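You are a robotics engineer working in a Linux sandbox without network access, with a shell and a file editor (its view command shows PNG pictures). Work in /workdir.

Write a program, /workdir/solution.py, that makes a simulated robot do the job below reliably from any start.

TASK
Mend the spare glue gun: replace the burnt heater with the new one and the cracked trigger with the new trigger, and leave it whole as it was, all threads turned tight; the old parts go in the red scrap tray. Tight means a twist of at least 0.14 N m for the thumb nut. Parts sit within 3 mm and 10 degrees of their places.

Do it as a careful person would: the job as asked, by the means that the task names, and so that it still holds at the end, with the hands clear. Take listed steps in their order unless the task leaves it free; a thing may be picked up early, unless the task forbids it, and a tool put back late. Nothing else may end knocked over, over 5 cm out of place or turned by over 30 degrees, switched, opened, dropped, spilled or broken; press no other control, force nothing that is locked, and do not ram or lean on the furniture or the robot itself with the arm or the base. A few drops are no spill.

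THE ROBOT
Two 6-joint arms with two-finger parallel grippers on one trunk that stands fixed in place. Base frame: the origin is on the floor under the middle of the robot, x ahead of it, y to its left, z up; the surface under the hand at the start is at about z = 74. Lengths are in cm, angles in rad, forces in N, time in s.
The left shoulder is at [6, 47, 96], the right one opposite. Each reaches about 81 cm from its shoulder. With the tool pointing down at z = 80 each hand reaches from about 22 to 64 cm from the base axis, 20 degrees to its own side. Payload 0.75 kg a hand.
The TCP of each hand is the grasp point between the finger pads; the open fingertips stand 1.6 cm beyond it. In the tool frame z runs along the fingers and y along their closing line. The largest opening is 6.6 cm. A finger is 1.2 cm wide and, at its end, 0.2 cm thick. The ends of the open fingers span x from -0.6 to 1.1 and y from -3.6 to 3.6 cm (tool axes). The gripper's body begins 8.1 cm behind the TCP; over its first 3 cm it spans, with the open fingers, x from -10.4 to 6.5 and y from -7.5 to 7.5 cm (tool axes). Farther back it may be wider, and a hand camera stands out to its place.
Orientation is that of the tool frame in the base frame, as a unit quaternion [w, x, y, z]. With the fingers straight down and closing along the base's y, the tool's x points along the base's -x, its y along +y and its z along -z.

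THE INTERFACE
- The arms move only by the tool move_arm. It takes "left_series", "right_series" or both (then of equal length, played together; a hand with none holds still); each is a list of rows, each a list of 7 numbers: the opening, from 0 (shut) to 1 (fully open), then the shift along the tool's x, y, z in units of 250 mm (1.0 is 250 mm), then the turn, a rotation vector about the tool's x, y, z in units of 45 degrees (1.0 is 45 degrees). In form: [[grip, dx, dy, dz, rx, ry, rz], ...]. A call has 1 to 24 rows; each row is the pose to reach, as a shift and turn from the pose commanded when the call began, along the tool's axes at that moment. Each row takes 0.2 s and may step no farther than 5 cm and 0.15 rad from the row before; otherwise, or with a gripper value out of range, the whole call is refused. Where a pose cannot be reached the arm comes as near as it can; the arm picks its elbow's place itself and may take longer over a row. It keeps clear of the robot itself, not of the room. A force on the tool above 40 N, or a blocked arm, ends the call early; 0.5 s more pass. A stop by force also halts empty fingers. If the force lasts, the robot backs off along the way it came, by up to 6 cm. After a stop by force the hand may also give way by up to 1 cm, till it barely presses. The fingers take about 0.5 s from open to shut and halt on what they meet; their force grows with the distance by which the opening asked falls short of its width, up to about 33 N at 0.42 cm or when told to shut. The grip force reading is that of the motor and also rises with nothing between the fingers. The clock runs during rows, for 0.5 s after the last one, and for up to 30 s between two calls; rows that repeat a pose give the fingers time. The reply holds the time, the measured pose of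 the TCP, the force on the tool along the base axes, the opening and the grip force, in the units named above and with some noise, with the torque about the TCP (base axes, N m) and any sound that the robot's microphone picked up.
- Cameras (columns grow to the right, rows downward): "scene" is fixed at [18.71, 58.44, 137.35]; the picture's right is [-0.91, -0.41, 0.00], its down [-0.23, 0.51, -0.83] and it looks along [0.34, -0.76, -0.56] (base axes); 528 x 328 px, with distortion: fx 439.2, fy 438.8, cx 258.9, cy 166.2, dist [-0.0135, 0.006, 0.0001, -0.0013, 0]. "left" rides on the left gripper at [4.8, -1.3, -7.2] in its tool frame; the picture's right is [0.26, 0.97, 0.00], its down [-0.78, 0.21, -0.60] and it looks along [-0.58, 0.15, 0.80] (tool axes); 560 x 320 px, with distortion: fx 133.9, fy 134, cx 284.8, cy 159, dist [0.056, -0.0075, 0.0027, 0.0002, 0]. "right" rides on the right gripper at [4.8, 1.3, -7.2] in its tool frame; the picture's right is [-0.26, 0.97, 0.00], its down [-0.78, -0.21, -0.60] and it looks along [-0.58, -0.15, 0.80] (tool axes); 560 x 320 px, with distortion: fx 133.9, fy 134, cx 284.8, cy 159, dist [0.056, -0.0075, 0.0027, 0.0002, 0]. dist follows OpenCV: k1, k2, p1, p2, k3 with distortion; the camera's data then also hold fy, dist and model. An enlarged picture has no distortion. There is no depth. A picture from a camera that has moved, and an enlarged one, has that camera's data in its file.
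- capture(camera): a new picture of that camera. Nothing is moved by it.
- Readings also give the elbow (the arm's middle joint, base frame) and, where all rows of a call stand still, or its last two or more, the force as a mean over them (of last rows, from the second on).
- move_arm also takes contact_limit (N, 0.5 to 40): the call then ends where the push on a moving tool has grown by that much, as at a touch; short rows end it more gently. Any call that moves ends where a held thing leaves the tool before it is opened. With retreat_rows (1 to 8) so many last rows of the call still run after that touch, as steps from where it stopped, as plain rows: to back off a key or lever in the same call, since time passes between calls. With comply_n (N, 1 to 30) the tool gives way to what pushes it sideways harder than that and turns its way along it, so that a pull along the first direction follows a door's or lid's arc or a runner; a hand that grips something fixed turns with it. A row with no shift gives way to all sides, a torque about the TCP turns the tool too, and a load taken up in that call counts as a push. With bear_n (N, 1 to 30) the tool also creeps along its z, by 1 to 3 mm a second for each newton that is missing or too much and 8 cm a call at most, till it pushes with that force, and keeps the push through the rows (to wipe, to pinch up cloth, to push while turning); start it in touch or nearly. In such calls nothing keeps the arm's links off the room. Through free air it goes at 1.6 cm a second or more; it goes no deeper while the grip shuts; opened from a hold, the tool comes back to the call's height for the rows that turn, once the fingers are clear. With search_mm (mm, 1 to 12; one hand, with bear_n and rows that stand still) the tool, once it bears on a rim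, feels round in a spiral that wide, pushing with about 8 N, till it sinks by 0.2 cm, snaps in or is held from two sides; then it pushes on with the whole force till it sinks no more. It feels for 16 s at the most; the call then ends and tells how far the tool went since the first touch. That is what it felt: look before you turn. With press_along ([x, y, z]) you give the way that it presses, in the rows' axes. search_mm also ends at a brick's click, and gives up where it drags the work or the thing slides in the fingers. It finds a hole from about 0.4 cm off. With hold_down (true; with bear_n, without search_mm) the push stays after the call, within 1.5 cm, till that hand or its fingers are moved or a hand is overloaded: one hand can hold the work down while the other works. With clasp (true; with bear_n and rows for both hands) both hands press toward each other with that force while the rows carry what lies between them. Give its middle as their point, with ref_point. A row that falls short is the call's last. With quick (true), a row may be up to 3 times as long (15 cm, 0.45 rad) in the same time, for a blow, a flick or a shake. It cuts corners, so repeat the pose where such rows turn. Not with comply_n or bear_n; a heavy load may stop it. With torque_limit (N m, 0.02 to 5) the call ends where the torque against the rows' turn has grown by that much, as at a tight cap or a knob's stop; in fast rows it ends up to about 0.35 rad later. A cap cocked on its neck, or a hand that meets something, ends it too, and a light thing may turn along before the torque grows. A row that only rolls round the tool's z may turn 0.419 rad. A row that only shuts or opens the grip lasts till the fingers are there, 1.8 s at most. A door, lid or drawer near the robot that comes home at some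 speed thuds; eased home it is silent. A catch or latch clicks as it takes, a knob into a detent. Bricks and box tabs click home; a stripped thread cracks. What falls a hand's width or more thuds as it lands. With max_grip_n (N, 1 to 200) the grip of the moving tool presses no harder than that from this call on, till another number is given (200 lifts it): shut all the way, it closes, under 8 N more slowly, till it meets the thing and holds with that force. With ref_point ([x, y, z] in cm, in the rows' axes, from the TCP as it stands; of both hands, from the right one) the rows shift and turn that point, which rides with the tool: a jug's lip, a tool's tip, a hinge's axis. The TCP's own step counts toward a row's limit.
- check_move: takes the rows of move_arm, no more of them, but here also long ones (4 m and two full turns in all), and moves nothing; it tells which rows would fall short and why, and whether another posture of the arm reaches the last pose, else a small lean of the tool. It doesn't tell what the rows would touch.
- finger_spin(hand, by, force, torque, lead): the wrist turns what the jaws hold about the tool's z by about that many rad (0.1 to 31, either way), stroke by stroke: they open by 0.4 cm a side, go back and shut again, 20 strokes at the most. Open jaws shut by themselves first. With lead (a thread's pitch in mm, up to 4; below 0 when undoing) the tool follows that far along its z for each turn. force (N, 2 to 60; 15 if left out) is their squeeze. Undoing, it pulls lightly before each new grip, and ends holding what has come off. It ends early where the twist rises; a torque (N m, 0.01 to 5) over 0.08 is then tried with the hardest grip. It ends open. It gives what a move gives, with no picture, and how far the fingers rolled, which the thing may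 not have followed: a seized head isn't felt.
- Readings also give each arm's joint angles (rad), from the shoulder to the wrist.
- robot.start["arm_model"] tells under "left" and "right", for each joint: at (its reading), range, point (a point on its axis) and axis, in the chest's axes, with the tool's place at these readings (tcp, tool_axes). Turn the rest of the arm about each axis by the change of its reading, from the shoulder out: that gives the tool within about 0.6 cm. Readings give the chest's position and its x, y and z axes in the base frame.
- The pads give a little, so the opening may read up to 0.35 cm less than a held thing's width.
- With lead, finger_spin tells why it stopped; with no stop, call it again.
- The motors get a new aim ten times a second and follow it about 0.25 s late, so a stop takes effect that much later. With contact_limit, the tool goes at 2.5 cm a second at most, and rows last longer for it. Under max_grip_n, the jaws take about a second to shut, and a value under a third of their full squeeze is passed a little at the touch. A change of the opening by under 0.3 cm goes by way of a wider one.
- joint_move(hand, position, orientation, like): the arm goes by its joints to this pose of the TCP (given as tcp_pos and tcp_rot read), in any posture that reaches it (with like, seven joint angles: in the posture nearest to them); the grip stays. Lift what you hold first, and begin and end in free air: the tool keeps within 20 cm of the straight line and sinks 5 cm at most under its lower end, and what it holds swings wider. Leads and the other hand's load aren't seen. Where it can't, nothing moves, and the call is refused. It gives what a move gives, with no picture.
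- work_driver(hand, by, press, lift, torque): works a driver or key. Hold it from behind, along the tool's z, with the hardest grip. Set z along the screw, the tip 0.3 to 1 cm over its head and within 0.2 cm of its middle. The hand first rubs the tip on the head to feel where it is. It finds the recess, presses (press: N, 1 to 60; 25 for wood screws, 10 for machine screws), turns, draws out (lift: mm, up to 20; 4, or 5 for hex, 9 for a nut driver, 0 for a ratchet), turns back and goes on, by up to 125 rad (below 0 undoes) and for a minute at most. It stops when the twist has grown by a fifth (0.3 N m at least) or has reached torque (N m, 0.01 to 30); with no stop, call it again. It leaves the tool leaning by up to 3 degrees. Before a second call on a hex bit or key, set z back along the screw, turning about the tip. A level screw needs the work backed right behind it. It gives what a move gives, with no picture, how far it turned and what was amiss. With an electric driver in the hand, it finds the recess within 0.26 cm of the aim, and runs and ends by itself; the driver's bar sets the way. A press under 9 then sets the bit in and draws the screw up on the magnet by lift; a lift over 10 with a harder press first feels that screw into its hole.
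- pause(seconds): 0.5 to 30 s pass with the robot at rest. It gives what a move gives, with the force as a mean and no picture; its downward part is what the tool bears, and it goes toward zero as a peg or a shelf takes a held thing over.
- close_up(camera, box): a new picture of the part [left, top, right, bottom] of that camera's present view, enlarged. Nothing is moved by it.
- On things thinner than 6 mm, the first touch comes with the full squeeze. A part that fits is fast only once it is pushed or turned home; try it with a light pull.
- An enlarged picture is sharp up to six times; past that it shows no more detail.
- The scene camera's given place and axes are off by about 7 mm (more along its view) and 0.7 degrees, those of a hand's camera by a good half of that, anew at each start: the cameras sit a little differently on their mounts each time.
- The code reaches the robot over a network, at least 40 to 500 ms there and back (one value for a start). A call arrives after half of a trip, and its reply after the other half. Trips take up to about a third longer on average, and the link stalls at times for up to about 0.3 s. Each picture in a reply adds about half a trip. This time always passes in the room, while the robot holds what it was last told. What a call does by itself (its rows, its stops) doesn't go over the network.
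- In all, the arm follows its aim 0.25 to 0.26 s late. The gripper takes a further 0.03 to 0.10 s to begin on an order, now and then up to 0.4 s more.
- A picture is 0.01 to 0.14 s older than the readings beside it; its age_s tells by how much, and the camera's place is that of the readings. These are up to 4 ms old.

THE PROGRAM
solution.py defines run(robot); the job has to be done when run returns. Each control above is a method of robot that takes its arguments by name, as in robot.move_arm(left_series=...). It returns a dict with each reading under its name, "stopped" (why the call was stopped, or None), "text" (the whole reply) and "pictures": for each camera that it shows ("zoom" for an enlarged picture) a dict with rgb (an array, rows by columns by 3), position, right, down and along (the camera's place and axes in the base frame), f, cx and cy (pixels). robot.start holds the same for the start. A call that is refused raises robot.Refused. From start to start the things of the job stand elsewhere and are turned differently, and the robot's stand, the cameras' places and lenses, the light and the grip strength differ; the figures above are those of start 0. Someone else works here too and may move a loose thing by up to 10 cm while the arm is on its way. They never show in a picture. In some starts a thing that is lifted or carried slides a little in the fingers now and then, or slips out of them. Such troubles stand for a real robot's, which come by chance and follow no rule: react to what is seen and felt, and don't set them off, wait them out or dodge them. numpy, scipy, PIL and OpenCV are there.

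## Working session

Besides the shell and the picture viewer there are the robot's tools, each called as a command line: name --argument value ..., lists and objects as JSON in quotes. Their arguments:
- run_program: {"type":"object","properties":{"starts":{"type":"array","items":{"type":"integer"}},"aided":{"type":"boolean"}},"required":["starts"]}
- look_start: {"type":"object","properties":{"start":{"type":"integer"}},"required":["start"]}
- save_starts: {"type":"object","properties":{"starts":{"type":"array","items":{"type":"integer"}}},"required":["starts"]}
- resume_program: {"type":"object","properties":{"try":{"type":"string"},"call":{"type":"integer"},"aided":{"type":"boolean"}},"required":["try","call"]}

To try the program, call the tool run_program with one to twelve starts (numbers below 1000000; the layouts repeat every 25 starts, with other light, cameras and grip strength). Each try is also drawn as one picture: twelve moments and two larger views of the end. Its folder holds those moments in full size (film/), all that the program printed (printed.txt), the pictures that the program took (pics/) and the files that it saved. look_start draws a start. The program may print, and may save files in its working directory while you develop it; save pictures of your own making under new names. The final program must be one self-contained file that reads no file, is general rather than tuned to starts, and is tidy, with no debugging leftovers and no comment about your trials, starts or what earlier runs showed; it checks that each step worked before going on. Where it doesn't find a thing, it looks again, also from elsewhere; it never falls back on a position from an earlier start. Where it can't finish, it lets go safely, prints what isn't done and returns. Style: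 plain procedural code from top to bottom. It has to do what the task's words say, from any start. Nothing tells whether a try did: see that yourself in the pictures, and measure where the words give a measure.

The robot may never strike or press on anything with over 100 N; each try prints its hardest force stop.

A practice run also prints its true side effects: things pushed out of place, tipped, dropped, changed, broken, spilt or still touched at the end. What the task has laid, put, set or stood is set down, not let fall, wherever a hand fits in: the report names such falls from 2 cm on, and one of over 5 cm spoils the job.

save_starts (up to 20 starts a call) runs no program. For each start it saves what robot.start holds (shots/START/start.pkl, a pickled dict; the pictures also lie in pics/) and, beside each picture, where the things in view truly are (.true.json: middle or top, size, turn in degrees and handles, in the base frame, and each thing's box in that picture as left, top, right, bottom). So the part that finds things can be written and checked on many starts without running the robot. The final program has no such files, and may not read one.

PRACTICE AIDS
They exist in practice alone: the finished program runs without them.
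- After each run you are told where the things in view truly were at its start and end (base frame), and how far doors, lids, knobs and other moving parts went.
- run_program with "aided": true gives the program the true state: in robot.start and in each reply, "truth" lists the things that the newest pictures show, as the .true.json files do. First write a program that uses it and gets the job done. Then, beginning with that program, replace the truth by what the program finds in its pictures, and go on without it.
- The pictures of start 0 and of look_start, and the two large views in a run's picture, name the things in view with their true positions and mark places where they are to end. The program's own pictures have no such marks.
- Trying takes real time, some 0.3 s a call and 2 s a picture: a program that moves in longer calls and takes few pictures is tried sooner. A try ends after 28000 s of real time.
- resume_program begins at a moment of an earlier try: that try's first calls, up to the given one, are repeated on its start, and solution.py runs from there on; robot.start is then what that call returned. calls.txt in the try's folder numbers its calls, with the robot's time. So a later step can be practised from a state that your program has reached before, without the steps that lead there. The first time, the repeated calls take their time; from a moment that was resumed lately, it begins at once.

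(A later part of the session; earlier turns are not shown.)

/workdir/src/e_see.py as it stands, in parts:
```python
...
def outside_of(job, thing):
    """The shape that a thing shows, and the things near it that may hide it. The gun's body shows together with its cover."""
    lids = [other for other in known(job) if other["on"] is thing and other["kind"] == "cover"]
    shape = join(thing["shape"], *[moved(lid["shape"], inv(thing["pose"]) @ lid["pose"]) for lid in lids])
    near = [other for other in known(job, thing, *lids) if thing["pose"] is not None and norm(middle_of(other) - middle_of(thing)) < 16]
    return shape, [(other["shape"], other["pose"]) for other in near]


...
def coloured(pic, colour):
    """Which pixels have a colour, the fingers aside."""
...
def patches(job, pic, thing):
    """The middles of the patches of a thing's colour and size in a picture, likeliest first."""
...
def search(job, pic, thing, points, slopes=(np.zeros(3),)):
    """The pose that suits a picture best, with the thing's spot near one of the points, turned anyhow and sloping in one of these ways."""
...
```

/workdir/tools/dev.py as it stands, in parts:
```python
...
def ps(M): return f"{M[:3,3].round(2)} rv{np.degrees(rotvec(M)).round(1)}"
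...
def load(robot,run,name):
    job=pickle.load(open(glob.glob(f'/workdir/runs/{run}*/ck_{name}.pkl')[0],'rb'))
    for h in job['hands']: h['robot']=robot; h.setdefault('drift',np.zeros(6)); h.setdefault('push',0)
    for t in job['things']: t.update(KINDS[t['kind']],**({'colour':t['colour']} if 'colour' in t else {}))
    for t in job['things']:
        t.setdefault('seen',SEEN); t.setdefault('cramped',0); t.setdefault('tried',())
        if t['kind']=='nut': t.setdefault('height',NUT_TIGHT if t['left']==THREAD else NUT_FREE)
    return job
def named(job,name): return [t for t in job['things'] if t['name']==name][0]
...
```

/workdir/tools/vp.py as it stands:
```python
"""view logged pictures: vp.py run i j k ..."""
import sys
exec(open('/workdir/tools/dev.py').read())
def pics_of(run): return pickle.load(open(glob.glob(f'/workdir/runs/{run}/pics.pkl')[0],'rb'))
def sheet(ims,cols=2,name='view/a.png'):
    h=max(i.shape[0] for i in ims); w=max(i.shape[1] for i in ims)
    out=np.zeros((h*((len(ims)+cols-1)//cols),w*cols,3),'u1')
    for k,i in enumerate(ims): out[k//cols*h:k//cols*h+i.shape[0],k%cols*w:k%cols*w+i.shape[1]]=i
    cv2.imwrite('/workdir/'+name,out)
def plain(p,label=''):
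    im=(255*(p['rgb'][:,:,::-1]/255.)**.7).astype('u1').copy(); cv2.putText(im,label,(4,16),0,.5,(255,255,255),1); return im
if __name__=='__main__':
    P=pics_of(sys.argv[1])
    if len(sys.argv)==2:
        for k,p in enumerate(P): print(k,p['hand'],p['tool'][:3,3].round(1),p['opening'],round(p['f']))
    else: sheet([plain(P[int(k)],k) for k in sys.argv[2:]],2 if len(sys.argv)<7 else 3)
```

```bash
cd /workdir; for s in 257 262 265 274; do echo == $s; grep -n "Again\|Stopped\|twist 0.[2-9]\|STOP" runs/048_start$s/printed.txt; done; awk '/checkpoint 06/,/checkpoint 01/' runs/048_start272/printed.txt | grep -v "step \|stroke\|left \|^   nut" | cut -c1-260 | head -90
```

```text
== 257
179:   [288] move_arm clock: 635.5 | stopped in row 1 (right hand): the held thing left the tool; the commanded pose is now the measured one STOP: stopped in row 1 (right hand): the held thing left the tool; the commanded pose is now the measured one
180:Again: the new heater slipped out of the fingers
357:   twist 0.24 1202.0
440:   twist 0.28 1397.5
== 262
353:   twist 0.26 924.8
441:   twist 0.24 1081.0
== 265
213:Again: the link has shifted in the fingers
350:   twist 0.23 988.9
357:   twist 0.27 998.4
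443:   twist 0.31 1150.2
== 274
148:Again: the fingers don't get round the link
336:   twist 0.27 893.1
418:   twist 0.25 1037.6
## checkpoint 06 at call 308, t=596.2
   next: put in new heater 
  plan new heater right [ 33.31 -13.03  78.12] rv[  5.  148.9  -1.4] [50.35  2.26 75.74] rv[  0.2   0.1 -91.2] True False 596.2
   see new heater [ 11.62 -11.27  -0.09] rv[  0.1   0.3 -92.7] 0.64 level [-0. -0.  0.] 0.65 loose [-0.07  0.01 -0.03] rv[-0.  -0.7 -0.3] 0.66
   gripped new heater 1.94 [-0.07  0.04  0.1 ] [0.02 0.04 0.13] [ 1.11  0.52  1.96 -0.92  0.65  1.93]
   load [-0.08 -0.05 -0.01] rv[-0.1  0.1  0.3] 0.63 loose [-0.06  0.05  0.16] rv[-0.3  0.3 -0.6] 0.69
   gun [45.2  -1.6  75.33] rv[ -0.   -0.  -91.3] 0.77
   load [ 0.01 -0.   -0.  ] rv[-0.  -0.1  0.2] 0.62 loose [0.01 0.01 0.07] rv[-0.2  0.7 -0.5] 0.64
   gun [45.21 -1.63 75.29] rv[  0.   -0.  -91.2] 0.77
   lower [0.1  0.   0.19] ([-0.12, -0.06, 0.53], 0.4) ([-0.08, -0.04, 0.22], 1.0) ([-0.03, 0.06, 0.13], 1.1) ([0.02, 0.07, 0.05], 4.2) ([0.07, 0.09, 0.01], 8.6)
   gun [45.23 -1.59 75.27] rv[  0.    0.  -91.4] 0.83
   see new heater [-4.08  4.97  0.3 ] rv[-0.1  0.1  0.1] 0.63 level [ 0.   -0.    0.01] 0.65 loose [-0.05 -0.03 -0.03] rv[-2.   0.8  0.1] 0.71
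## checkpoint 05 at call 337, t=634.4
   next: put in new trigger 
  plan new trigger right [ 51.31 -30.03  77.25] rv[ -27.4 -169.9   -1.9] [47.47 -2.08 75.62] rv[  0.    0.  -91.4] True False 634.4
   see new trigger [27.58  4.05 -0.06] rv[ -0.1  -0.2 171.8] 0.75 level [ 0.   -0.    0.02] 0.76 loose [-0.03  0.01  0.02] rv[0.6 1.6 0. ] 0.78
   gripped new trigger 1.44 [-0.08  0.02 -0.04] [-0.07  0.04 -0.08] [0.32 0.78 1.36 0.09 1.12 0.6 ]
   load [ 0.01  0.05 -0.01] rv[ 0.1  0.  -0. ] 0.74 loose [ 0.04 -0.01  0.09] rv[0.3 0.4 0.2] 0.75
   gun [45.22 -1.71 75.2 ] rv[  0.    0.  -91.3] 0.84
   load [-0.01  0.    0.  ] rv[ 0.1 -0.  -0. ] 0.7 loose [ 0.   -0.01 -0.  ] rv[0.  1.3 0.2] 0.72
   gun [45.23 -1.72 75.27] rv[  0.1   0.  -91.2] 0.81
   lower [-0.03 -0.04  0.11] ([0.07, 0.06, 1.28], 1.2) ([0.08, 0.05, 1.4], 3.2) ([-0.05, 0.02, 0.48], 1.9) ([-0.03, 0.01, 0.09], 0.1) ([-0.02, 0.04, -0.03], 3.7) ([0.03, 0.11, -0.07], 8.9)
   gun [45.25 -1.65 75.18] rv[  0.1   0.1 -91.1] 0.82
   see new trigger [0.45 2.24 0.35] rv[ 0.   0.  -1.3] 0.68 level [ 0.01 -0.01  0.15] 0.69 loose [0.01 0.06 0.2 ] rv[ 3.3  0.3 -0.2] 0.74
## checkpoint 04 at call 366, t=673.7
   next: put back link 
   gun [45.24 -1.67 75.15] rv[  0.1   0.  -91.1] 0.82
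   see feeder [4.23 4.89 0.33] rv[ 0.  -0.   0.1] 0.84 level [-0.01 -0.01  0.06] 0.86 loose [0.02 0.03 0.02] rv[ 1.5 -1.1 -0.1] 0.9
   see link [  5.28 -10.73   0.34] rv[-0.2 -0.1 -0.4] 0.74 level [0.   0.   0.01] 0.74 loose [ 0.   -0.    0.01] rv[-0.4 -0.1  0. ] 0.75
   gripped link 1.02 [0.   0.02 0.12] [-0.01 -0.03  0.17] [1.05 0.85 1.26 0.27 0.72 2.47]
   load [0.1  0.02 0.  ] rv[-0.1  0.   0.2] 0.79 loose [ 0.13 -0.04 -0.06] rv[-0.5 -1.2 -0.2] 0.81
   gun [45.3  -1.8  75.21] rv[ -0.   -0.1 -91.2] 0.71
   load [-0.   -0.01  0.  ] rv[-0.   0.   0.3] 0.71 loose [ 0.03  0.05 -0.04] rv[-0.4 -2.2 -1.7] 0.75
   gun [45.37 -1.85 75.26] rv[ -0.   -0.1 -91.2] 0.68
   lower [-0.02  0.    0.09] ([-0.03, 0.01, 0.37], 1.4) ([0.07, -0.01, 0.07], 1.0) ([0.12, -0.14, -0.03], 10.8)
   gun [45.36 -1.96 75.38] rv[ -0.   -0.1 -91.2] 0.79
   see link [3.23 3.77 1.82] rv[ 0.   0.  49.2] 0.78 level [0. 0. 0.] 0.78 loose [-0.01  0.01 -0.  ] rv[ 0.6  1.1 -0.2] 0.79
## checkpoint 03 at call 394, t=722.1
   next: put back cover 
  plan cover right [34.11  3.1  77.59] rv[-168.7  -62.2   -0.5] [45.36 -1.96 76.68] rv[ -0.   -0.1 -91.2] True False 722.1
   see cover [ -9.14 -12.89  -0.01] rv[ 0.5  0.4 30.2] 0.84 level [0. 0. 0.] 0.84 loose [ 0.  0. -0.] rv[ 0.1 -0.  -0. ] 0.84
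   gripped cover 4.22 [-0.02  0.02  0.13] [0.02 0.04 0.11] [ 1.06  1.02  0.86 -0.    1.25 -2.79]
   load [-0.19  0.06 -0.03] rv[-0.1  0.1 -0.7] 0.84 loose [ 0.04 -0.2   0.05] rv[-0.2  0.2  0.7] 0.85
   gun [45.3  -1.76 75.35] rv[  0.   0. -91.] 0.83
   load [-0.    0.   -0.01] rv[ 0. -0.  0.] 0.83 loose [ 0.   -0.    0.01] rv[-0.2  0.1 -0. ] 0.83
   lower [-0.05 -0.01 -0.13] ([0.05, -0.02, 2.32], -0.8) ([0.06, 0.03, 2.19], 6.3)
   load [-0.  0. -0.] rv[0.3 0.  0. ] 0.84 loose [-0.   -0.    0.01] rv[-0.2  0.4 -0. ] 0.84
   lower [-0.04  0.07  0.1 ] ([0.18, 0.08, 2.85], 1.4) ([0.17, 0.08, 2.4], 1.4) ([0.15, 0.12, 2.29], 4.7)
   load [ 0.   -0.   -0.01] rv[-0. -0. -0.] 0.84 loose [-0.   -0.    0.01] rv[-0.1  0.   0. ] 0.84
   lower [-0.03 -0.03  0.02] ([-0.0, -0.02, 2.34], 0.8) ([-0.06, -0.0, 1.77], 1.0) ([-0.04, 0.02, 1.54], 1.7) ([-0.1, -0.01, 1.16], 0.5) ([-0.07, 0.03, 0.83], 0.8) ([-0.07, 0.02, 0.3], 1.5) ([-0.07, 0.01, -0.07], 1.9) ([-0.05, 0.03, -0.17], 13.3)
   gun [45.28 -1.7  75.16] rv[ -0.    0.  -90.8] 0.8
   see cover [-0.    0.    1.29] rv[ 0. -0.  0.] 0.82 level [-0.    0.   -0.02] 0.83 loose [-0.    0.   -0.02] rv[ 0.3 -0.1  0. ] 0.83
## checkpoint 02 at call 447, t=796.1
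   next: do up upper nut 
  plan upper nut right [ 46.19 -13.69  77.02] rv[-113.8 -124.2  -14.8] [51.42 -2.54 78.58] rv[ -0.    0.  -90.8] True False 796.1
   see upper nut [11.5   1.09 -0.11] rv[-0.  -0.  30.6] 0.63 level [0.   0.05 0.24] 0.57 loose [-0.08  0.14  0.34] rv[ 3.2  3.4 -1.7] 0.61
   gripped upper nut 1.84 [-0.08  0.   -0.08] [-0.07  0.01 -0.08] [0.61 0.75 1.46 0.3  0.8  1.99]
   load [-0.   -0.02  0.  ] rv[-0. -0.  0.] 0.6 loose [ 0.02 -0.01 -0.07] rv[-0.1 -1.6 -0.3] 0.6
   gun [45.22 -1.61 75.2 ] rv[  0.    0.  -91.1] 0.71
   load [0.01 0.   0.  ] rv[-0. -0. -0.] 0.62 loose [ 0.04  0.01 -0.11] rv[-0.1 -1.1 -0.2] 0.63
   gun [45.29 -1.67 75.23] rv[ -0.    0.  -90.7] 0.71
   lower [-0.03 -0.01 -0.25] ([-0.06, -0.07, 0.19], -0.4) ([-0.01, -0.06, -0.19], 4.7) ([0.03, -0.0, -0.25], 12.6)
   gun [45.29 -1.64 75.19] rv[ -0.    0.  -90.6] 0.71
   see upper nut [0.84 6.09 3.42] rv[ 0.  -0.   0.1] 0.6 level [ 0.01 -0.02 -0.16] 0.63 loose [ 0.07 -0.01 -0.14] rv[ 0.4 -4.2 -0.2] 0.65
   gun [45.3  -1.64 75.26] rv[ -0.    0.  -91.3] 0.84
   gun [45.34 -1.51 75.34] rv[  0.1   0.  -90.9] 0.88
   gun [45.31 -1.52 75.32] rv[ -0.    0.  -90.3] 0.9
   gun [45.23 -1.53 75.34] rv[  0.1   0.  -90.6] 0.88
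   gun [45.22 -1.52 75.34] rv[  0.    0.  -90.4] 0.91
   gun [45.2  -1.5  75.34] rv[ -0.   -0.  -90.4] 0.9
   gun [45.22 -1.52 75.34] rv[  0.    0.  -90.3] 0.92
   gun [45.2  -1.51 75.33] rv[ -0.    0.  -90.3] 0.92
   gun [45.24 -1.52 75.32] rv[ -0.    0.  -90.3] 0.92
   gun [45.16 -1.57 75.32] rv[  0.    0.  -91.1] 0.89
   gun [45.2  -1.52 75.33] rv[  0.    0.  -90.4] 0.9
   gun [45.23 -1.49 75.34] rv[  0.    0.  -90.4] 0.91
   gun [45.2  -1.52 75.33] rv[  0.    0.  -90.2] 0.92
   gun [45.21 -1.54 75.34] rv[  0.    0.  -90.6] 0.91
   gun [45.23 -1.51 75.33] rv[  0.1   0.  -90.1] 0.91
   gun [45.19 -1.54 75.35] rv[  0.    0.  -90.7] 0.91
   gun [45.25 -1.5  75.33] rv[ -0.    0.  -90.3] 0.91
   gun [45.23 -1.49 75.34] rv[  0.   0. -90.] 0.91
   gun [45.19 -1.49 75.31] rv[  0.    0.  -90.2] 0.92
   gun [45.2  -1.52 75.33] rv[  0.    0.  -90.6] 0.91
   twist 0.07 1065.1
   gun [45.21 -1.51 75.34] rv[  0.    0.  -90.3] 0.9
   twist 0.1 1083.8
   gun [45.26 -1.52 75.31] rv[  0.    0.  -90.8] 0.88
   twist 0.31 1097.0
   gun [45.24 -1.58 75.24] rv[  0.    0.  -91.9] 0.95
```

```bash
cd /workdir && awk '/checkpoint 02/,0' runs/048_start272/printed.txt | cut -c1-260 | sed -n '75,175p' | grep -v "^   gun" 
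```

```text
   nut [51.39 -2.28 78.3 ] 2.972 0.75
   stroke [ 0.1  -0.02] [ 0.28 -0.11] 1.89 1.4 1023.8
   left 480 47
   nut [51.38 -2.24 78.27] 2.932 0.75
   stroke [ 0.12 -0.01] [ 0.34 -0.12] 1.76 0.4 1035.3
   left 375 -134
   nut [51.33 -2.26 78.24] 2.93 0.76
   stroke [0.02 0.08] [0.31 0.01] 1.78 0.3 1046.4
   left 285 -129
   nut [51.34 -2.34 78.22] 2.89 0.73
   stroke [ 0.05 -0.08] [ 0.1  -0.02] 1.86 4.5 1055.0
   step 36 0.08 1.86 [0.21 0.02] -2.3
   step 23 0.04 1.86 [ 0.25 -0.01] -2.4
   step 10 0.02 1.86 [0.29 0.03] -3.5
   step -3 -0.02 1.85 [0.34 0.01] -0.1
   step -16 0.05 1.86 [0.33 0.04] 0.5
   step -29 0.06 1.86 [ 0.29 -0.  ] 0.2
   step -42 0.05 1.86 [ 0.3  -0.02] 0.9
   step -55 0.07 1.86 [ 0.27 -0.04] 0.3
   twist 0.07 1065.1
   nut [51.36 -2.29 78.2 ] 2.865 0.73
   stroke [ 0.05 -0.07] [ 0.16 -0.12] 1.86 5.1 1073.5
   step 36 0.04 1.86 [ 0.17 -0.06] -3.0
   step 23 0.05 1.86 [ 0.21 -0.05] -2.1
   step 10 0.02 1.86 [ 0.3  -0.05] 0.5
   step -3 0.0 1.86 [ 0.24 -0.04] 0.1
   step -16 0.05 1.87 [ 0.3  -0.01] -1.1
   step -29 0.06 1.87 [ 0.29 -0.05] 0.1
   step -42 0.1 1.87 [ 0.28 -0.04] 0.2
   step -55 0.22 1.87 [ 0.27 -0.03] 0.3
   twist 0.1 1083.8
   nut [51.4  -2.36 78.17] 2.859 0.74
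   stroke [ 0.03 -0.1 ] [ 0.06 -0.13] 1.77 6.6 1094.6
   step 36 0.32 1.77 [ 0.11 -0.03] -1.8
   step 30 0.31 1.77 [ 0.21 -0.06] -3.2
   twist 0.31 1097.0
   nut [51.36 -2.53 78.13] 2.888 0.6
## checkpoint 01 at call 588, t=1101.1
   next: do up lower nut 
  plan lower nut right [ 50.48 -16.82  77.15] rv[-34.7 176.5  -0.3] [40.61 -6.88 78.66] rv[  0.    0.  -91.9] True False 1101.1
   see lower nut [15.17  5.47  0.01] rv[  0.   -0.5 120.8] 0.49 level [-0.01  0.    0.04] 0.48 loose [0.01 0.   0.03] rv[-0.1 -1.1  0.8] 0.49
   gripped lower nut 1.9 [ 0.01  0.03 -0.07] [-0.02  0.06 -0.03] [ 0.6   0.88  1.15 -0.    1.11  0.1 ]
   load [ 0.05  0.   -0.01] rv[-0.  -0.1 -0.1] 0.66 loose [-0.09 -0.01  0.11] rv[ 0.2 -1.1  0.1] 0.7
   load [ 0.    0.   -0.01] rv[-0.  -0.1  0.1] 0.65 loose [-0.06 -0.02  0.11] rv[ 0.2 -1.3 -0.1] 0.7
   lower [0.01 0.03 0.15] ([0.11, 0.14, 0.48], 1.8) ([0.03, 0.07, 0.25], 5.0)
   load [ 0.1 -0.   0. ] rv[-0.   0.1  0.1] 0.58 loose [-0.04  0.03 -0.08] rv[ 0.4 -5.1  0.1] 0.68
   lower [0.04 0.02 0.07] ([-0.0, 0.04, 0.71], 5.9)
   load [ 0.01 -0.01 -0.  ] rv[ 0.   0.1 -0.1] 0.52 loose [-0.01 -0.01  0.04] rv[-0.2 -5.2 -0.3] 0.62
   lower [-0.13  0.13  0.05] ([-0.08, 0.15, 0.41], 4.1) ([-0.03, 0.26, 0.36], 8.9)
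   load [-0.01 -0.02  0.  ] rv[-0.  -0.2  0.1] 0.47 loose [-0.01 -0.02  0.03] rv[-0.2 -4.4 -0.3] 0.57
   lower [-0.03 -0.01 -0.13] ([-0.08, 0.17, 0.44], 5.1) ([-0.06, 0.29, 0.36], 11.9)
   load [-0.03 -0.01 -0.01] rv[ 0. -0.  0.] 0.52 loose [-0.09 -0.03  0.14] rv[ 0.1 -7.8  0.8] 0.58
   lower [0.15 0.04 0.01] ([0.15, 0.09, 0.7], 3.8) ([0.1, 0.21, 0.61], 7.1)
   load [-0.01  0.02 -0.  ] rv[0. 0. 0.] 0.54 loose [-0.11  0.    0.1 ] rv[ 0.2 -9.1  0.5] 0.6
   lower [0.03 0.12 0.16] ([0.07, 0.21, 0.83], 10.2)
   load [ 0.02  0.   -0.01] rv[ 0.  0. -0.] 0.53 loose [-0.12 -0.    0.06] rv[ 0.1 -7.6  0.1] 0.58
   lower [-0.11  0.2   0.14] ([-0.08, 0.27, 0.82], 13.3)
   load [ 0.  0. -0.] rv[0.  0.  0.1] 0.52 loose [-0.11 -0.01  0.08] rv[ 0.2 -8.3  0.3] 0.57
   lower [-0.03 -0.01  0.03] ([-0.29, 0.15, 0.28], 7.1) ([-0.3, 0.31, 0.15], 9.5)
   see lower nut [ 5.48 -4.28  3.42] rv[-0.  -0.  -0.1] 0.48 level [-0.05  0.01  0.27] 0.5 loose [-0.    0.03  0.57] rv[-2.7 -5.8 -1.2] 0.63
   nut [40.59 -7.4  78.69] 3.42 0.23
Again: the lower nut isn't on its stud
   inspect lower nut [44.8  -2.41 76.37] rv[103.9   9.4   7. ] 104 0.55
Again: no hand gets a grip on the lower nut as it lies
Again: no hand gets a grip on the lower nut as it lies
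Again: no hand gets a grip on the lower nut as it lies
Again: no hand gets a grip on the lower nut as it lies
Again: no hand gets a grip on the lower nut as it lies
Again: no hand gets a grip on the lower nut as it lies
Again: no hand gets a grip on the lower nut as it lies
Again: no hand gets a grip on the lower nut as it lies
Again: no hand gets a grip on the lower nut as it lies
Again: no hand gets a grip on the lower nut as it lies
Again: no hand gets a grip on the lower nut as it lies
Again: no hand gets a grip on the lower nut as it lies
Stopped: the lower nut didn't get to its place.
Not done: do up the lower nut
```

View /workdir/runs/048_start272/film.png

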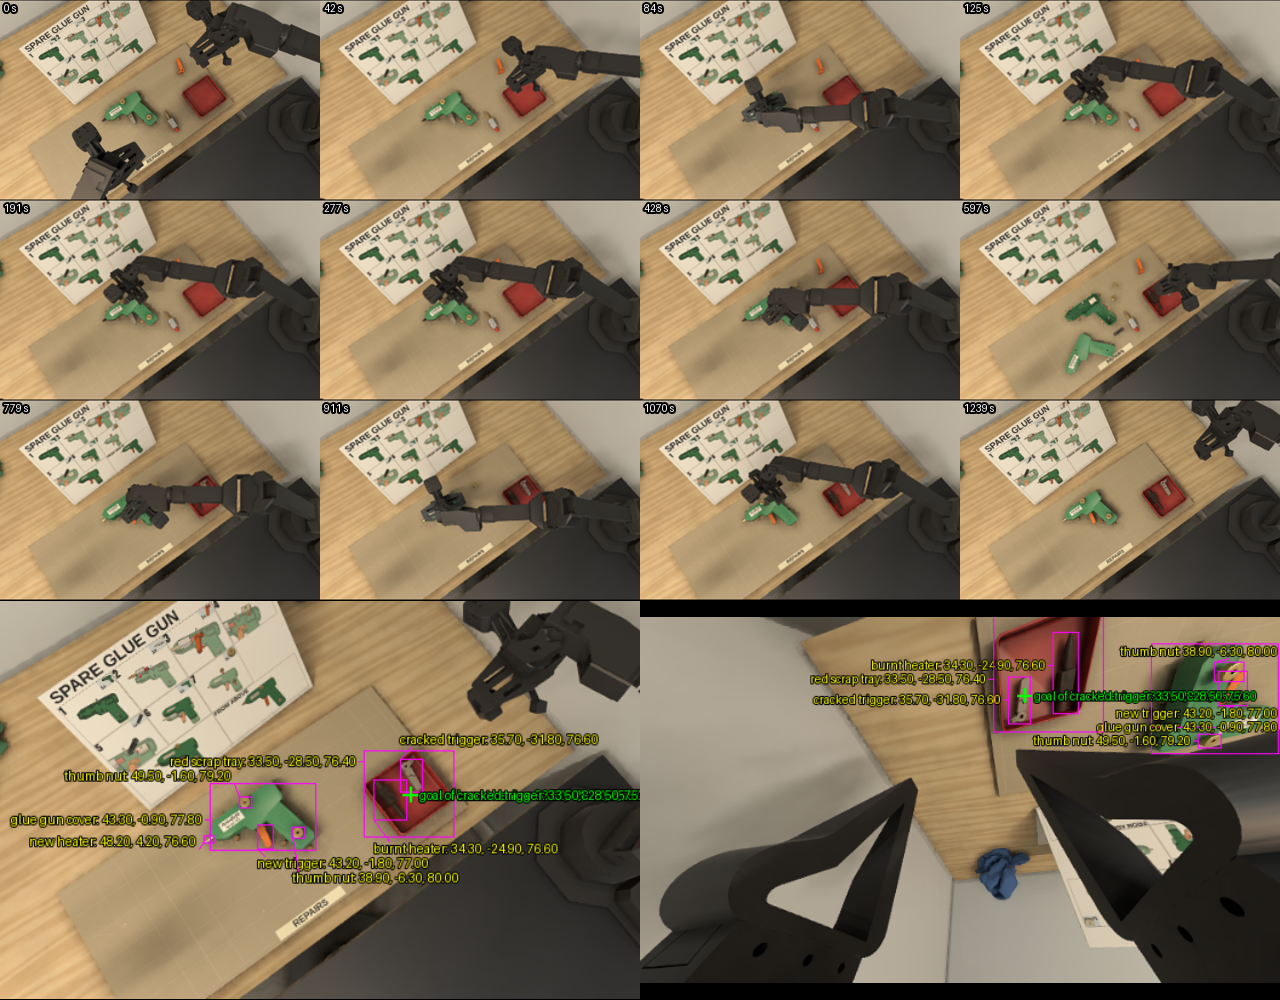

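```bash
cd /workdir && cat > /tmp/t272.py <<'EOF'
__name__='t'; exec(open('/workdir/tools/vp.py').read())
P=pics_of('048_start272')
class R: pass
job=load(R(),'048_start272','01')
gun=job['gun']; shape,others=outside_of(job,gun)
G=gun['pose']; print(ps(G))
ims=[]
for k,p in enumerate(P):
    if p['n']<570: continue
    M,s=fit([p],shape,G,IN_PLACE,0.4,1,[])
    L,s2=fit([p],shape,M,(0.5,0.5,0.5,5,5,3),others=[],reach=16)
    print(k,p['n'],p['tool'][:3,3].round(1),p['opening'],ps(M),round(s,2),'| loose',ps(inv(G)@L),round(s2,2))
    ims.append(plain(p,f"{k} n{p['n']}"))
sheet(ims[1:16],3)
L=pickle.load(open('runs/048_start272/log.pkl','rb'))
for l in L:
    if 583<=l['n']<=625: print(l['n'],l['who'],l['at'][:3,3].round(2),l['opening'],l['force'],l['moment'])
EOF
python3 /tmp/t272.py
```

```text
[45.24 -1.58 75.24] rv[  0.    0.  -91.9]
123 578 [51.7 -2.6 80.4] 3.29 [45.26 -1.51 75.3 ] rv[  0.    0.1 -90.7] 0.68 | loose [-0.07 -0.    0.09] rv[-0.6  0.3  1.2] 0.7
124 586 [51.3 -2.9 80.2] 3.29 [45.24 -1.57 75.24] rv[  0.    0.1 -91.8] 0.68 | loose [ 0.01 -0.    0.  ] rv[-0.1  0.2  0.1] 0.68
125 591 [ 50.5 -16.8  79.2] 3.29 [45.24 -1.58 75.24] rv[  0.    0.  -91.9] 0.0 | loose [0. 0. 0.] rv[ 0.  0. -0.] 0.0
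126 599 [40.3 -7.1 81.9] 1.9 [45.24 -1.71 75.24] rv[ -0.   -0.  -91.9] 0.64 | loose [0.14 0.01 0.02] rv[ 0.4 -0.1  0. ] 0.64
127 602 [40.6 -7.4 81.4] 1.9 [45.27 -1.7  75.27] rv[ -0.  -0. -92.] 0.64 | loose [0.12 0.04 0.05] rv[ 0.5 -0.1 -0.1] 0.65
128 611 [40.7 -7.3 81.5] 1.82 [45.04 -1.85 75.29] rv[ -0.    0.1 -90.7] 0.49 | loose [ 0.4  -0.12  0.25] rv[ 3.7 -3.   1.7] 0.54
129 623 [40.6 -7.8 81.4] 1.83 [45.   -1.47 75.23] rv[  0.    0.  -90.6] 0.1 | loose [-0.16 -0.64  0.34] rv[-2.5 -2.3  5.5] 0.18
130 636 [40.3 -8.1 81.6] 1.8 [45.   -1.68 75.24] rv[  0.    0.  -90.7] 0.1 | loose [ 0.1  -0.29  0.45] rv[ 3.9 -2.4  2.9] 0.17
131 650 [40.2 -8.1 81.3] 1.8 [44.9  -2.   75.21] rv[  0.   0. -91.] 0.62 | loose [ 0.83 -0.21 -0.36] rv[ 1.2 -7.8  0.9] 0.71
132 664 [40.4 -7.9 81.6] 1.77 [45.41 -2.02 75.24] rv[ -0.    0.1 -92. ] 0.54 | loose [ 0.31  0.29 -0.03] rv[ 1.5  2.5 -0.3] 0.68
133 669 [40.3 -8.  81.5] 1.77 [45.27 -2.11 75.24] rv[  0.   0. -92.] 0.27 | loose [ 0.97 -0.18  0.43] rv[-0.8 -5.  -1.5] 0.67
134 680 [40.4 -8.  81.3] 1.77 [45.39 -1.72 75.25] rv[  0.    0.  -92.7] 0.13 | loose [-0.03  0.33 -0.05] rv[3.6 2.8 0.1] 0.19
135 691 [40.3 -7.7 82.4] 3.26 [45.06 -1.91 75.3 ] rv[ -0.    0.  -91.4] 0.59 | loose [0.48 0.07 0.48] rv[ 0.3 -3.4  0.5] 0.85
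136 695 [40.7 -7.3 82.4] 3.26 [45.4  -1.98 75.24] rv[ -0.1   0.1 -91.6] 0.25 | loose [0.5  0.02 0.62] rv[-0.1 -2.9  0.5] 0.65
137 697 [41.7 -6.  83.6] 6.6 [45.26 -1.86 75.24] rv[ -0.    0.1 -91.2] 0.4 | loose [0.48 0.01 0.55] rv[ 0.1 -2.9  0.5] 0.7
138 699 [46.2 -2.3 83.6] 6.6 [45.34 -1.69 75.3 ] rv[  0.    0.  -91.6] 0.34 | loose [ 0.46 -0.01  0.43] rv[ 0.1 -3.6  0.3] 0.77
583 aim_joints [51.36 -2.79 80.18] 1.77 [5.2, 3.1, -1.8] [-0.09, 0.22, 0.32]
584 aim_joints [51.32 -2.88 80.15] 1.77 [5.9, 3.6, -3.2] [-0.08, 0.22, 0.31]
585 play [51.33 -2.87 80.15] 3.29 [1.4, 0.7, -0.7] [0.05, -0.04, -0.02]
587 aim_joints [51.32 -2.84 80.2 ] 3.29 [6.6, 3.7, -1.9] [-0.09, 0.07, 0.05]
588 aim_joints [51.45 -2.87 83.35] 3.29 [0.6, 0.3, -2.7] [0.06, -0.09, -0.06]
589 play [ 50.46 -16.78  82.25] 3.29 [4.1, 2.5, -1.8] [0.09, -0.08, -0.04]
590 aim_joints [ 50.48 -16.81  79.25] 3.29 [0.3, 0.9, 1.2] [-0.05, 0.08, -0.02]
592 aim_joints [ 50.52 -16.79  78.47] 3.29 [-2.4, -1.1, 1.3] [-0.05, 0.11, -0.05]
593 aim_joints [ 50.55 -16.71  77.45] 3.29 [-1.0, -0.5, 1.2] [-0.04, 0.13, -0.02]
594 aim_joints [ 50.64 -16.61  77.28] 3.29 [1.5, 0.8, 1.8] [-0.1, 0.11, -0.01]
595 aim_joints [ 50.51 -16.71  77.13] 3.29 [-1.7, 0.0, 1.1] [0.01, -0.08, -0.01]
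596 play [ 50.48 -16.69  77.16] 1.9 [2.7, 3.3, -0.1] [-0.11, 0.08, 0.0]
597 play [ 50.5  -16.75  82.  ] 1.9 [-0.2, -0.2, -3.5] [0.07, -0.11, 0.0]
598 play [40.34 -7.07 81.92] 1.9 [4.8, 3.5, -2.0] [0.02, 0.02, 0.02]
600 aim_joints [40.69 -7.23 81.89] 1.9 [-0.1, 0.2, 0.9] [-0.04, 0.09, -0.01]
601 aim_joints [40.58 -7.36 81.4 ] 1.9 [-0.2, -0.4, 1.2] [0.03, -0.02, 0.01]
603 aim_joints [40.57 -7.39 81.19] 1.9 [-2.8, -3.0, 0.7] [-0.01, 0.01, -0.01]
604 aim_joints [40.62 -7.27 81.46] 1.9 [3.1, 3.1, -1.8] [-0.01, -0.04, 0.04]
605 aim_joints [40.64 -7.28 81.5 ] 1.9 [-1.4, -0.9, 0.3] [-0.01, -0.05, 0.0]
606 aim_joints [40.73 -7.16 81.1 ] 1.9 [0.4, -0.1, 1.8] [-0.12, 0.07, 0.02]
607 aim_joints [40.65 -7.23 80.87] 1.89 [-0.9, -1.2, 5.0] [-0.1, 0.07, 0.0]
608 aim_joints [40.63 -7.29 80.58] 1.83 [4.0, 4.9, -4.2] [-0.13, 0.15, 0.01]
609 aim_joints [40.68 -7.25 81.27] 1.83 [3.5, 3.5, -3.4] [-0.1, 0.22, -0.07]
610 aim_joints [40.75 -7.29 81.51] 1.82 [2.2, 1.5, -4.9] [0.02, 0.02, -0.11]
612 aim_joints [40.94 -7.67 81.33] 1.82 [5.3, 4.9, -3.1] [-0.1, 0.05, 0.02]
613 aim_joints [40.94 -7.68 81.32] 1.82 [2.0, 1.9, -1.2] [-0.08, 0.0, -0.04]
614 aim_joints [40.95 -7.63 81.33] 1.82 [1.3, 1.3, -2.0] [-0.12, 0.2, -0.04]
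615 aim_joints [40.94 -7.63 81.32] 1.82 [1.6, -0.1, -0.8] [-0.01, 0.0, -0.13]
616 aim_joints [40.88 -7.58 81.29] 1.82 [0.8, -0.9, -0.9] [0.02, -0.08, -0.07]
617 aim_joints [40.88 -7.59 81.29] 1.82 [1.2, 1.4, 0.3] [0.0, -0.1, -0.13]
618 aim_joints [40.83 -7.57 81.24] 1.83 [-1.7, -2.5, 5.9] [-0.07, 0.0, -0.09]
619 aim_joints [40.8  -7.55 81.21] 1.83 [3.7, 3.3, -3.2] [0.05, -0.13, -0.12]
620 aim_joints [40.86 -7.59 81.57] 1.83 [2.8, 2.9, -4.2] [0.04, 0.04, -0.11]
621 aim_joints [40.69 -7.7  81.5 ] 1.83 [5.9, 4.7, -4.0] [0.05, -0.1, -0.17]
622 aim_joints [40.6  -7.78 81.4 ] 1.83 [3.5, 2.1, -2.1] [-0.05, 0.0, -0.14]
624 aim_joints [40.52 -8.38 81.28] 1.84 [7.5, 5.7, -4.1] [-0.13, -0.01, -0.05]
625 aim_joints [40.48 -8.33 81.47] 1.8 [7.4, 2.8, -2.4] [-0.05, 0.03, 0.0]
```

View /workdir/view/a.png

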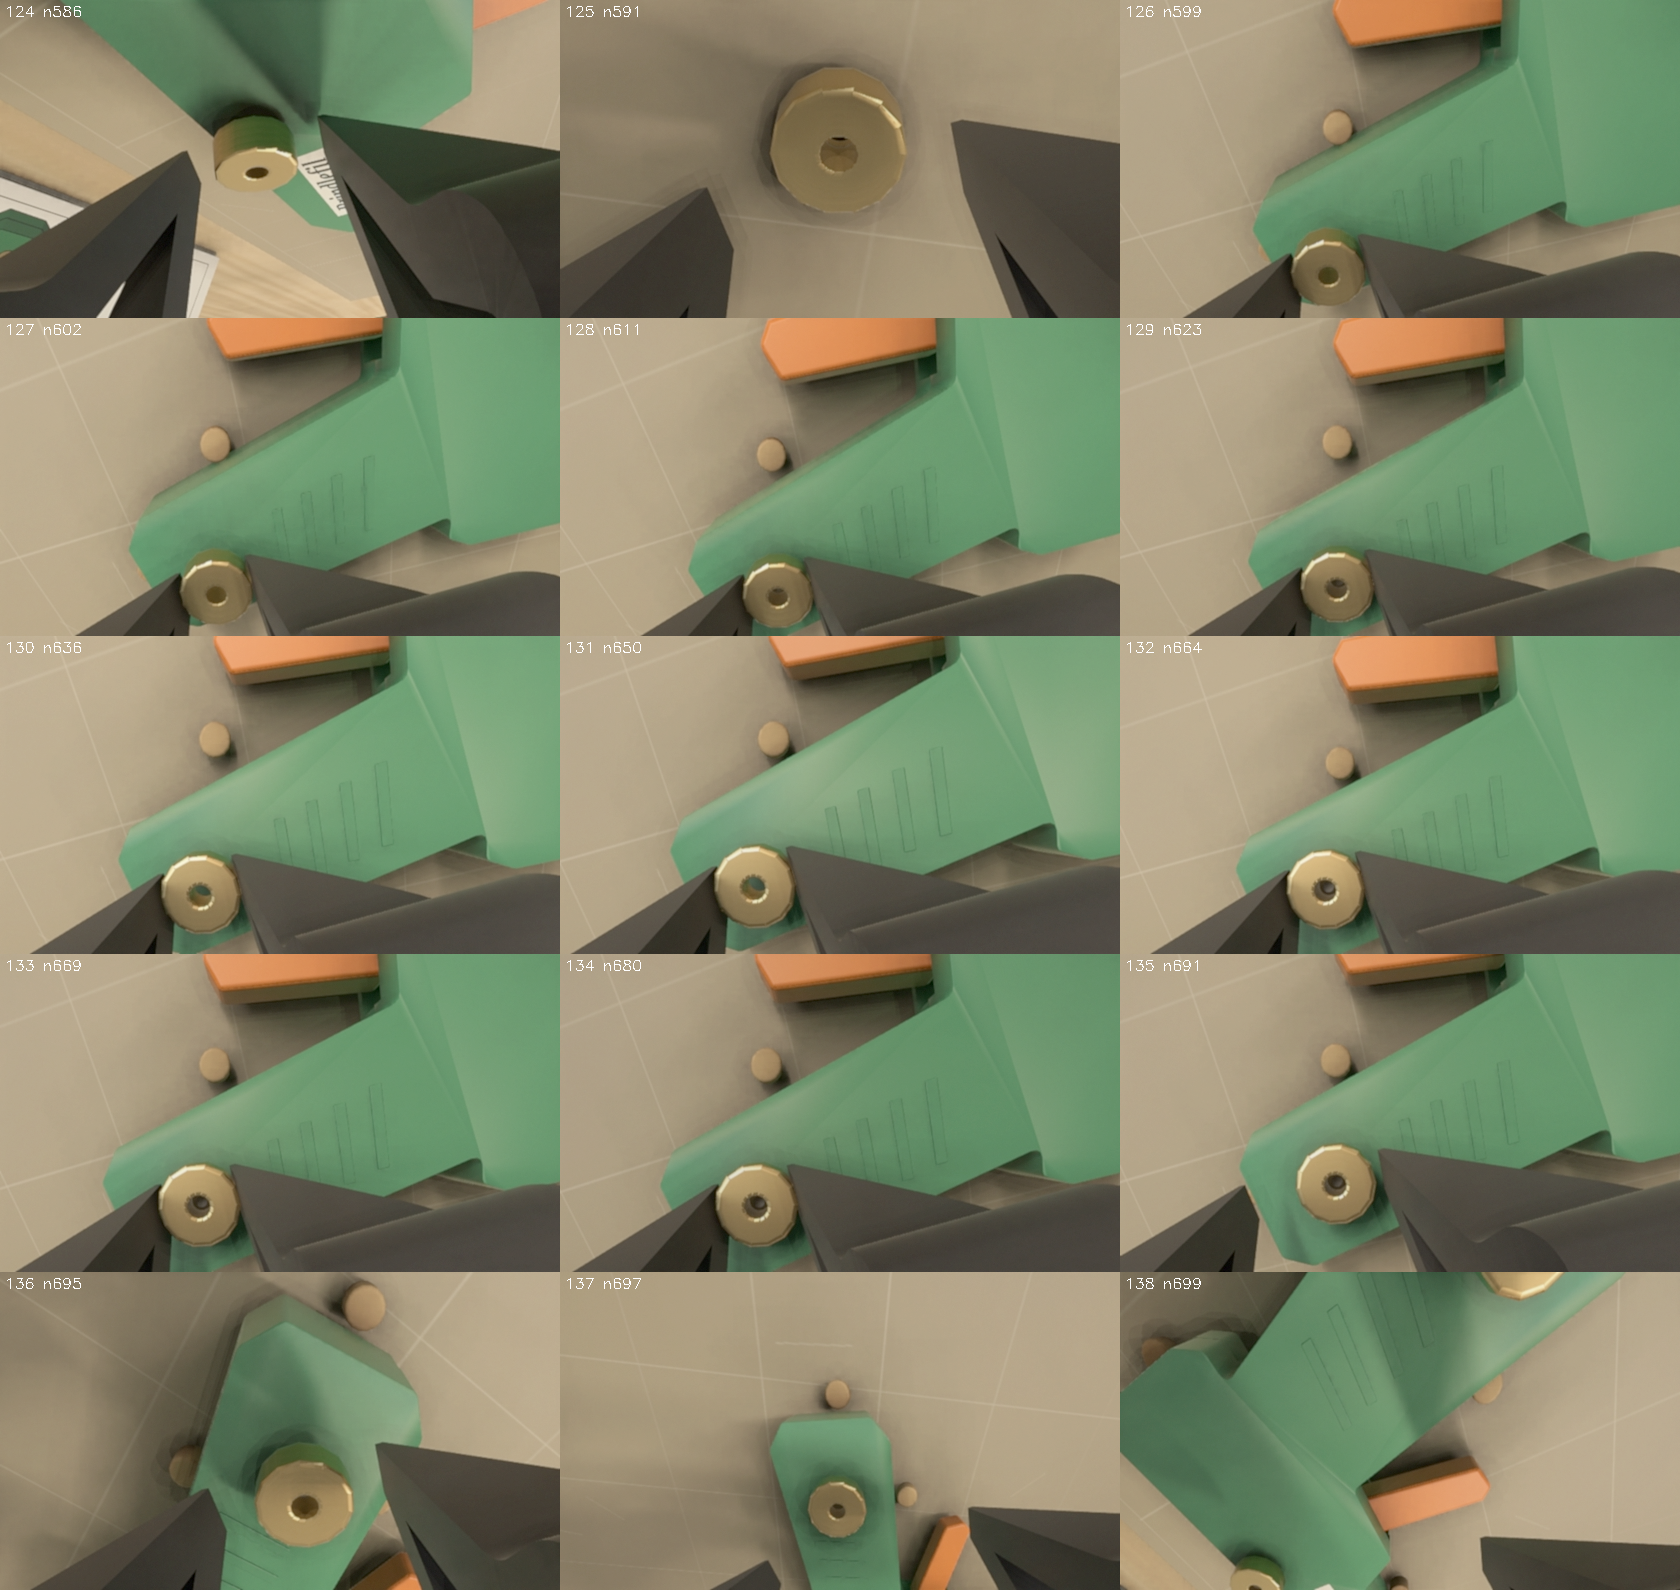

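```bash
cd /workdir && cat > /tmp/land.py <<'EOF'
import glob,re
from collections import defaultdict
out=defaultdict(list)
for d in sorted(glob.glob('runs/04[0578]_*')+glob.glob('runs/03[5-9]_*')):
    try: L=open(d+'/printed.txt').read().split('\n')
    except: continue
    cur=None; seq=[]; nxt=''
    def flush():
        global seq
        if cur and seq and nxt.startswith(('put','do up')): out[cur.split()[-1]].append((d[5:],seq))
        seq=[]
    for l in L:
        if l.startswith('   next:'): flush(); nxt=l[9:]
        m=re.match(r'  plan (.*?) (right|left) ',l)
        if m: flush(); cur=m.group(1)
        if l.startswith('   lower'):
            t=re.findall(r'\(\[(.*?), (.*?), (.*?)\], (.*?)\)',l)
            seq.append(f"{float(t[-1][2]):+.2f}({float(t[-1][3]):.0f})")
    flush()
for k,v in out.items():
    print('==',k,len(v))
    for d,s in v:
        if k=='nut' or len(s)>1: print('  ',d,*s)
    print('   singles',*[s[0] for d,s in v if len(s)==1 and k!='nut'])
EOF
python3 /tmp/land.py
```

```text
== heater 29
   038_start200 +0.61(5) -0.04(9)
   038_start201 +0.63(6) +0.08(5)
   040_start239 +0.68(6) +0.01(5)
   047_start252 +0.68(7) -0.07(14)
   048_start262 +0.31(5) +0.01(9)
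   singles -0.15(6) +0.07(5) +0.12(5) -0.10(14) +0.04(7) -0.06(9) -0.03(8) +0.61(9) -0.16(5) +0.00(7) +0.03(6) -0.00(5) +0.10(7) -0.11(10) -0.02(8) +0.10(5) +0.10(5) -0.02(10) -0.04(7) +0.07(6) -0.75(6) -0.08(11) +0.01(9) -0.11(8)
== trigger 23
   048_start257 +1.43(6) +0.00(9)
   singles -0.03(5) -0.07(8) -0.04(8) -0.10(5) -0.01(11) -0.00(6) -0.06(8) -0.06(5) -0.04(11) -0.11(7) -0.08(8) -0.06(7) -0.11(13) -0.06(11) -0.05(8) +0.04(7) +0.13(14) -0.06(5) +0.02(5) -0.05(10) -0.07(9) -0.03(8)
== link 25
   045_start247 +0.11(6) +0.06(8) +0.11(6) +0.07(9) +0.05(7) +0.07(6) +0.05(6) +0.07(9) +0.06(8)
   singles -0.09(9) -0.09(5) -0.08(6) -0.10(9) -0.15(5) +0.18(8) -0.24(9) -0.00(5) -0.06(5) +0.22(10) -0.02(5) -0.03(13) -0.08(9) -0.16(7) -0.07(6) -0.11(8) -0.11(14) -0.04(7) -0.21(11) -0.06(6) +0.14(10) -0.09(5) -0.03(11) -0.10(6)
== cover 21
   040_start239 +2.34(5) -0.02(7)
   047_start252 +2.27(10) +2.31(5) -0.05(9)
   047_start260 +2.27(5) +2.26(5) -0.12(7)
   047_start261 +2.38(13) +2.39(8) +2.36(14) +2.30(13) +2.38(11) -0.15(13)
   048_start257 +2.22(5) -0.22(12)
   048_start272 +2.19(6) +2.29(5) -0.17(13)
   singles -0.05(7) -0.02(11) +0.06(8) +0.08(8) -0.14(14) +0.03(7) -0.16(11) -0.06(6) -0.08(9) -0.06(8) -0.09(11) -0.12(11) +0.03(6) -0.14(5) -0.12(12)
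== nut 40
   038_start200 +0.41(5) +0.07(6)
   038_start200 -0.15(8)
   038_start201 -0.17(5)
   038_start201 -0.17(8)
   038_start207 -0.07(7)
   038_start207 +0.14(9) +0.31(9) +0.24(7) -0.14(13)
   040_start230 +0.19(9) +0.34(6) -0.10(8)
   040_start230 -0.08(12)
   040_start231 -0.30(9)
   040_start231 -0.17(13)
   040_start233 -0.17(13)
   040_start233 -0.11(8)
   040_start239 -0.18(5)
   040_start239 -0.07(15)
   045_start245 -0.25(8)
   045_start245 -0.17(10)
   045_start246 -0.09(7)
   045_start246 +0.13(9) +0.26(9) +0.22(5) +0.24(11) -0.33(12)
   045_start247 +0.36(7) +0.36(9) +0.19(7) -0.07(7)
   045_start248 -0.11(5)
   045_start248 +0.17(5) +0.19(10) +0.19(6) -0.25(10)
   045_start249 -0.84(1)
   047_start252 -0.06(15)
   047_start252 +0.24(6) +0.26(5) -0.31(9)
   047_start253 -0.39(11)
   047_start253 +0.18(11) +0.33(11) -0.10(9)
   047_start260 -0.22(11)
   047_start260 -0.26(5)
   047_start261 -0.34(9)
   047_start261 +0.00(17) +0.42(16) -0.62(16)
   048_start257 -0.17(6)
   048_start257 -0.11(16)
   048_start262 -0.22(8)
   048_start262 +0.40(6) -0.10(11)
   048_start265 -0.16(8)
   048_start265 -0.12(12)
   048_start272 -0.25(13)
   048_start272 +0.25(5) +0.71(6) +0.36(9) +0.36(12) +0.61(7) +0.83(10) +0.82(13) +0.15(10)
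   048_start274 -0.26(6)
   048_start274 -0.23(8)
   singles
```

```bash
cd /workdir && cat > /tmp/t272b.py <<'EOF'
__name__='t'; exec(open('/workdir/tools/vp.py').read())
P=pics_of('048_start272')
class R: pass
job=load(R(),'048_start272','01')
nut=named(job,'lower nut'); gun=job['gun']; nut['lost']=True
ims=[]
for k in (137,138):
    p=P[k]
    pts=patches(job,p,nut); print(k,[q.round(1) for q in pts])
    for q in pts:
        M,s=search(job,p,nut,[q]); print('  ',ps(M),round(s,2)); M,s=search(job,p,nut,[q],SLOPES+ON_EDGE); print('     ',ps(M),round(s,2))
    im=plain(p,str(k)); m=coloured(p,'brass'); ims.append(im.copy()); im[m>0]=(255,0,255); ims.append(im)
sheet(ims,2)
M,s=fit(P[137:139],outside_of(job,gun)[0],gun['pose'],(0.6,0.6,0.6,5,5,3),1.0,3,reach=16); print(ps(inv(gun['pose'])@M),s)
EOF
python3 /tmp/t272b.py; head -3 runs/048_start272/printed.txt; grep -n "checkpoint 01\|checkpoint 02" runs/048_start272/printed.txt; sed -n '688,700p' runs/048_start272/calls.txt | cut -c1-150
```

```text
137 [array([41.2, -7.3, 79. ]), array([44.8, -2.8, 76.1])]
   [40.65 -7.16 79.72] rv[-0.7 -1.3 23.8] 0.61
      [41.06 -7.1  79.42] rv[  24.6    3.5 -149.9] 0.54
   [45.17 -3.36 75.12] rv[ -0.   -0.2 -12. ] 0.24
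      [44.92 -2.98 76.06] rv[91.3  9.   8.8] 0.75
138 [array([44.6, -2.6, 76.1]), array([51.8, -2.8, 79. ])]
   [45.88 -1.7  74.78] rv[-0.3 -0.   5.8] 0.22
      [45.06 -2.45 76.19] rv[ 82.2 -69.7  72. ] 0.49
   [51.57 -2.67 78.49] rv[ 0.3 -0.6 24. ] 0.55
      [51.63 -2.63 78.42] rv[ 1.7 -1.6 24. ] 0.56
[ 0.47 -0.05  0.48] rv[-0.5 -3.6  0.6] 0.6139685842734541
   inspect glue gun [42.28 -2.09 75.22] rv[ -3.5   3.1 -90.6] 4 0.8
   trued [45.19 -1.81 75.19] rv[ -0.   -0.  -91.6] 0.023 6
   inspect scrap tray [ 34.8  -29.26  75.08] rv[ 0.3  0.3 88.2] 0 0.78
233:## checkpoint 02 at call 447, t=796.1
351:## checkpoint 01 at call 588, t=1101.1
688 1209.8 s move_arm
689 1210.9 s joint_move
690 1212.0 s joint_move
691 1212.3 s close_up
692 1213.6 s joint_move
693 1218.7 s move_arm
694 1219.7 s joint_move
695 1220.0 s close_up
696 1222.6 s move_arm
697 1223.0 s close_up
698 1227.8 s move_arm
699 1228.1 s close_up
700 1232.9 s joint_move
```

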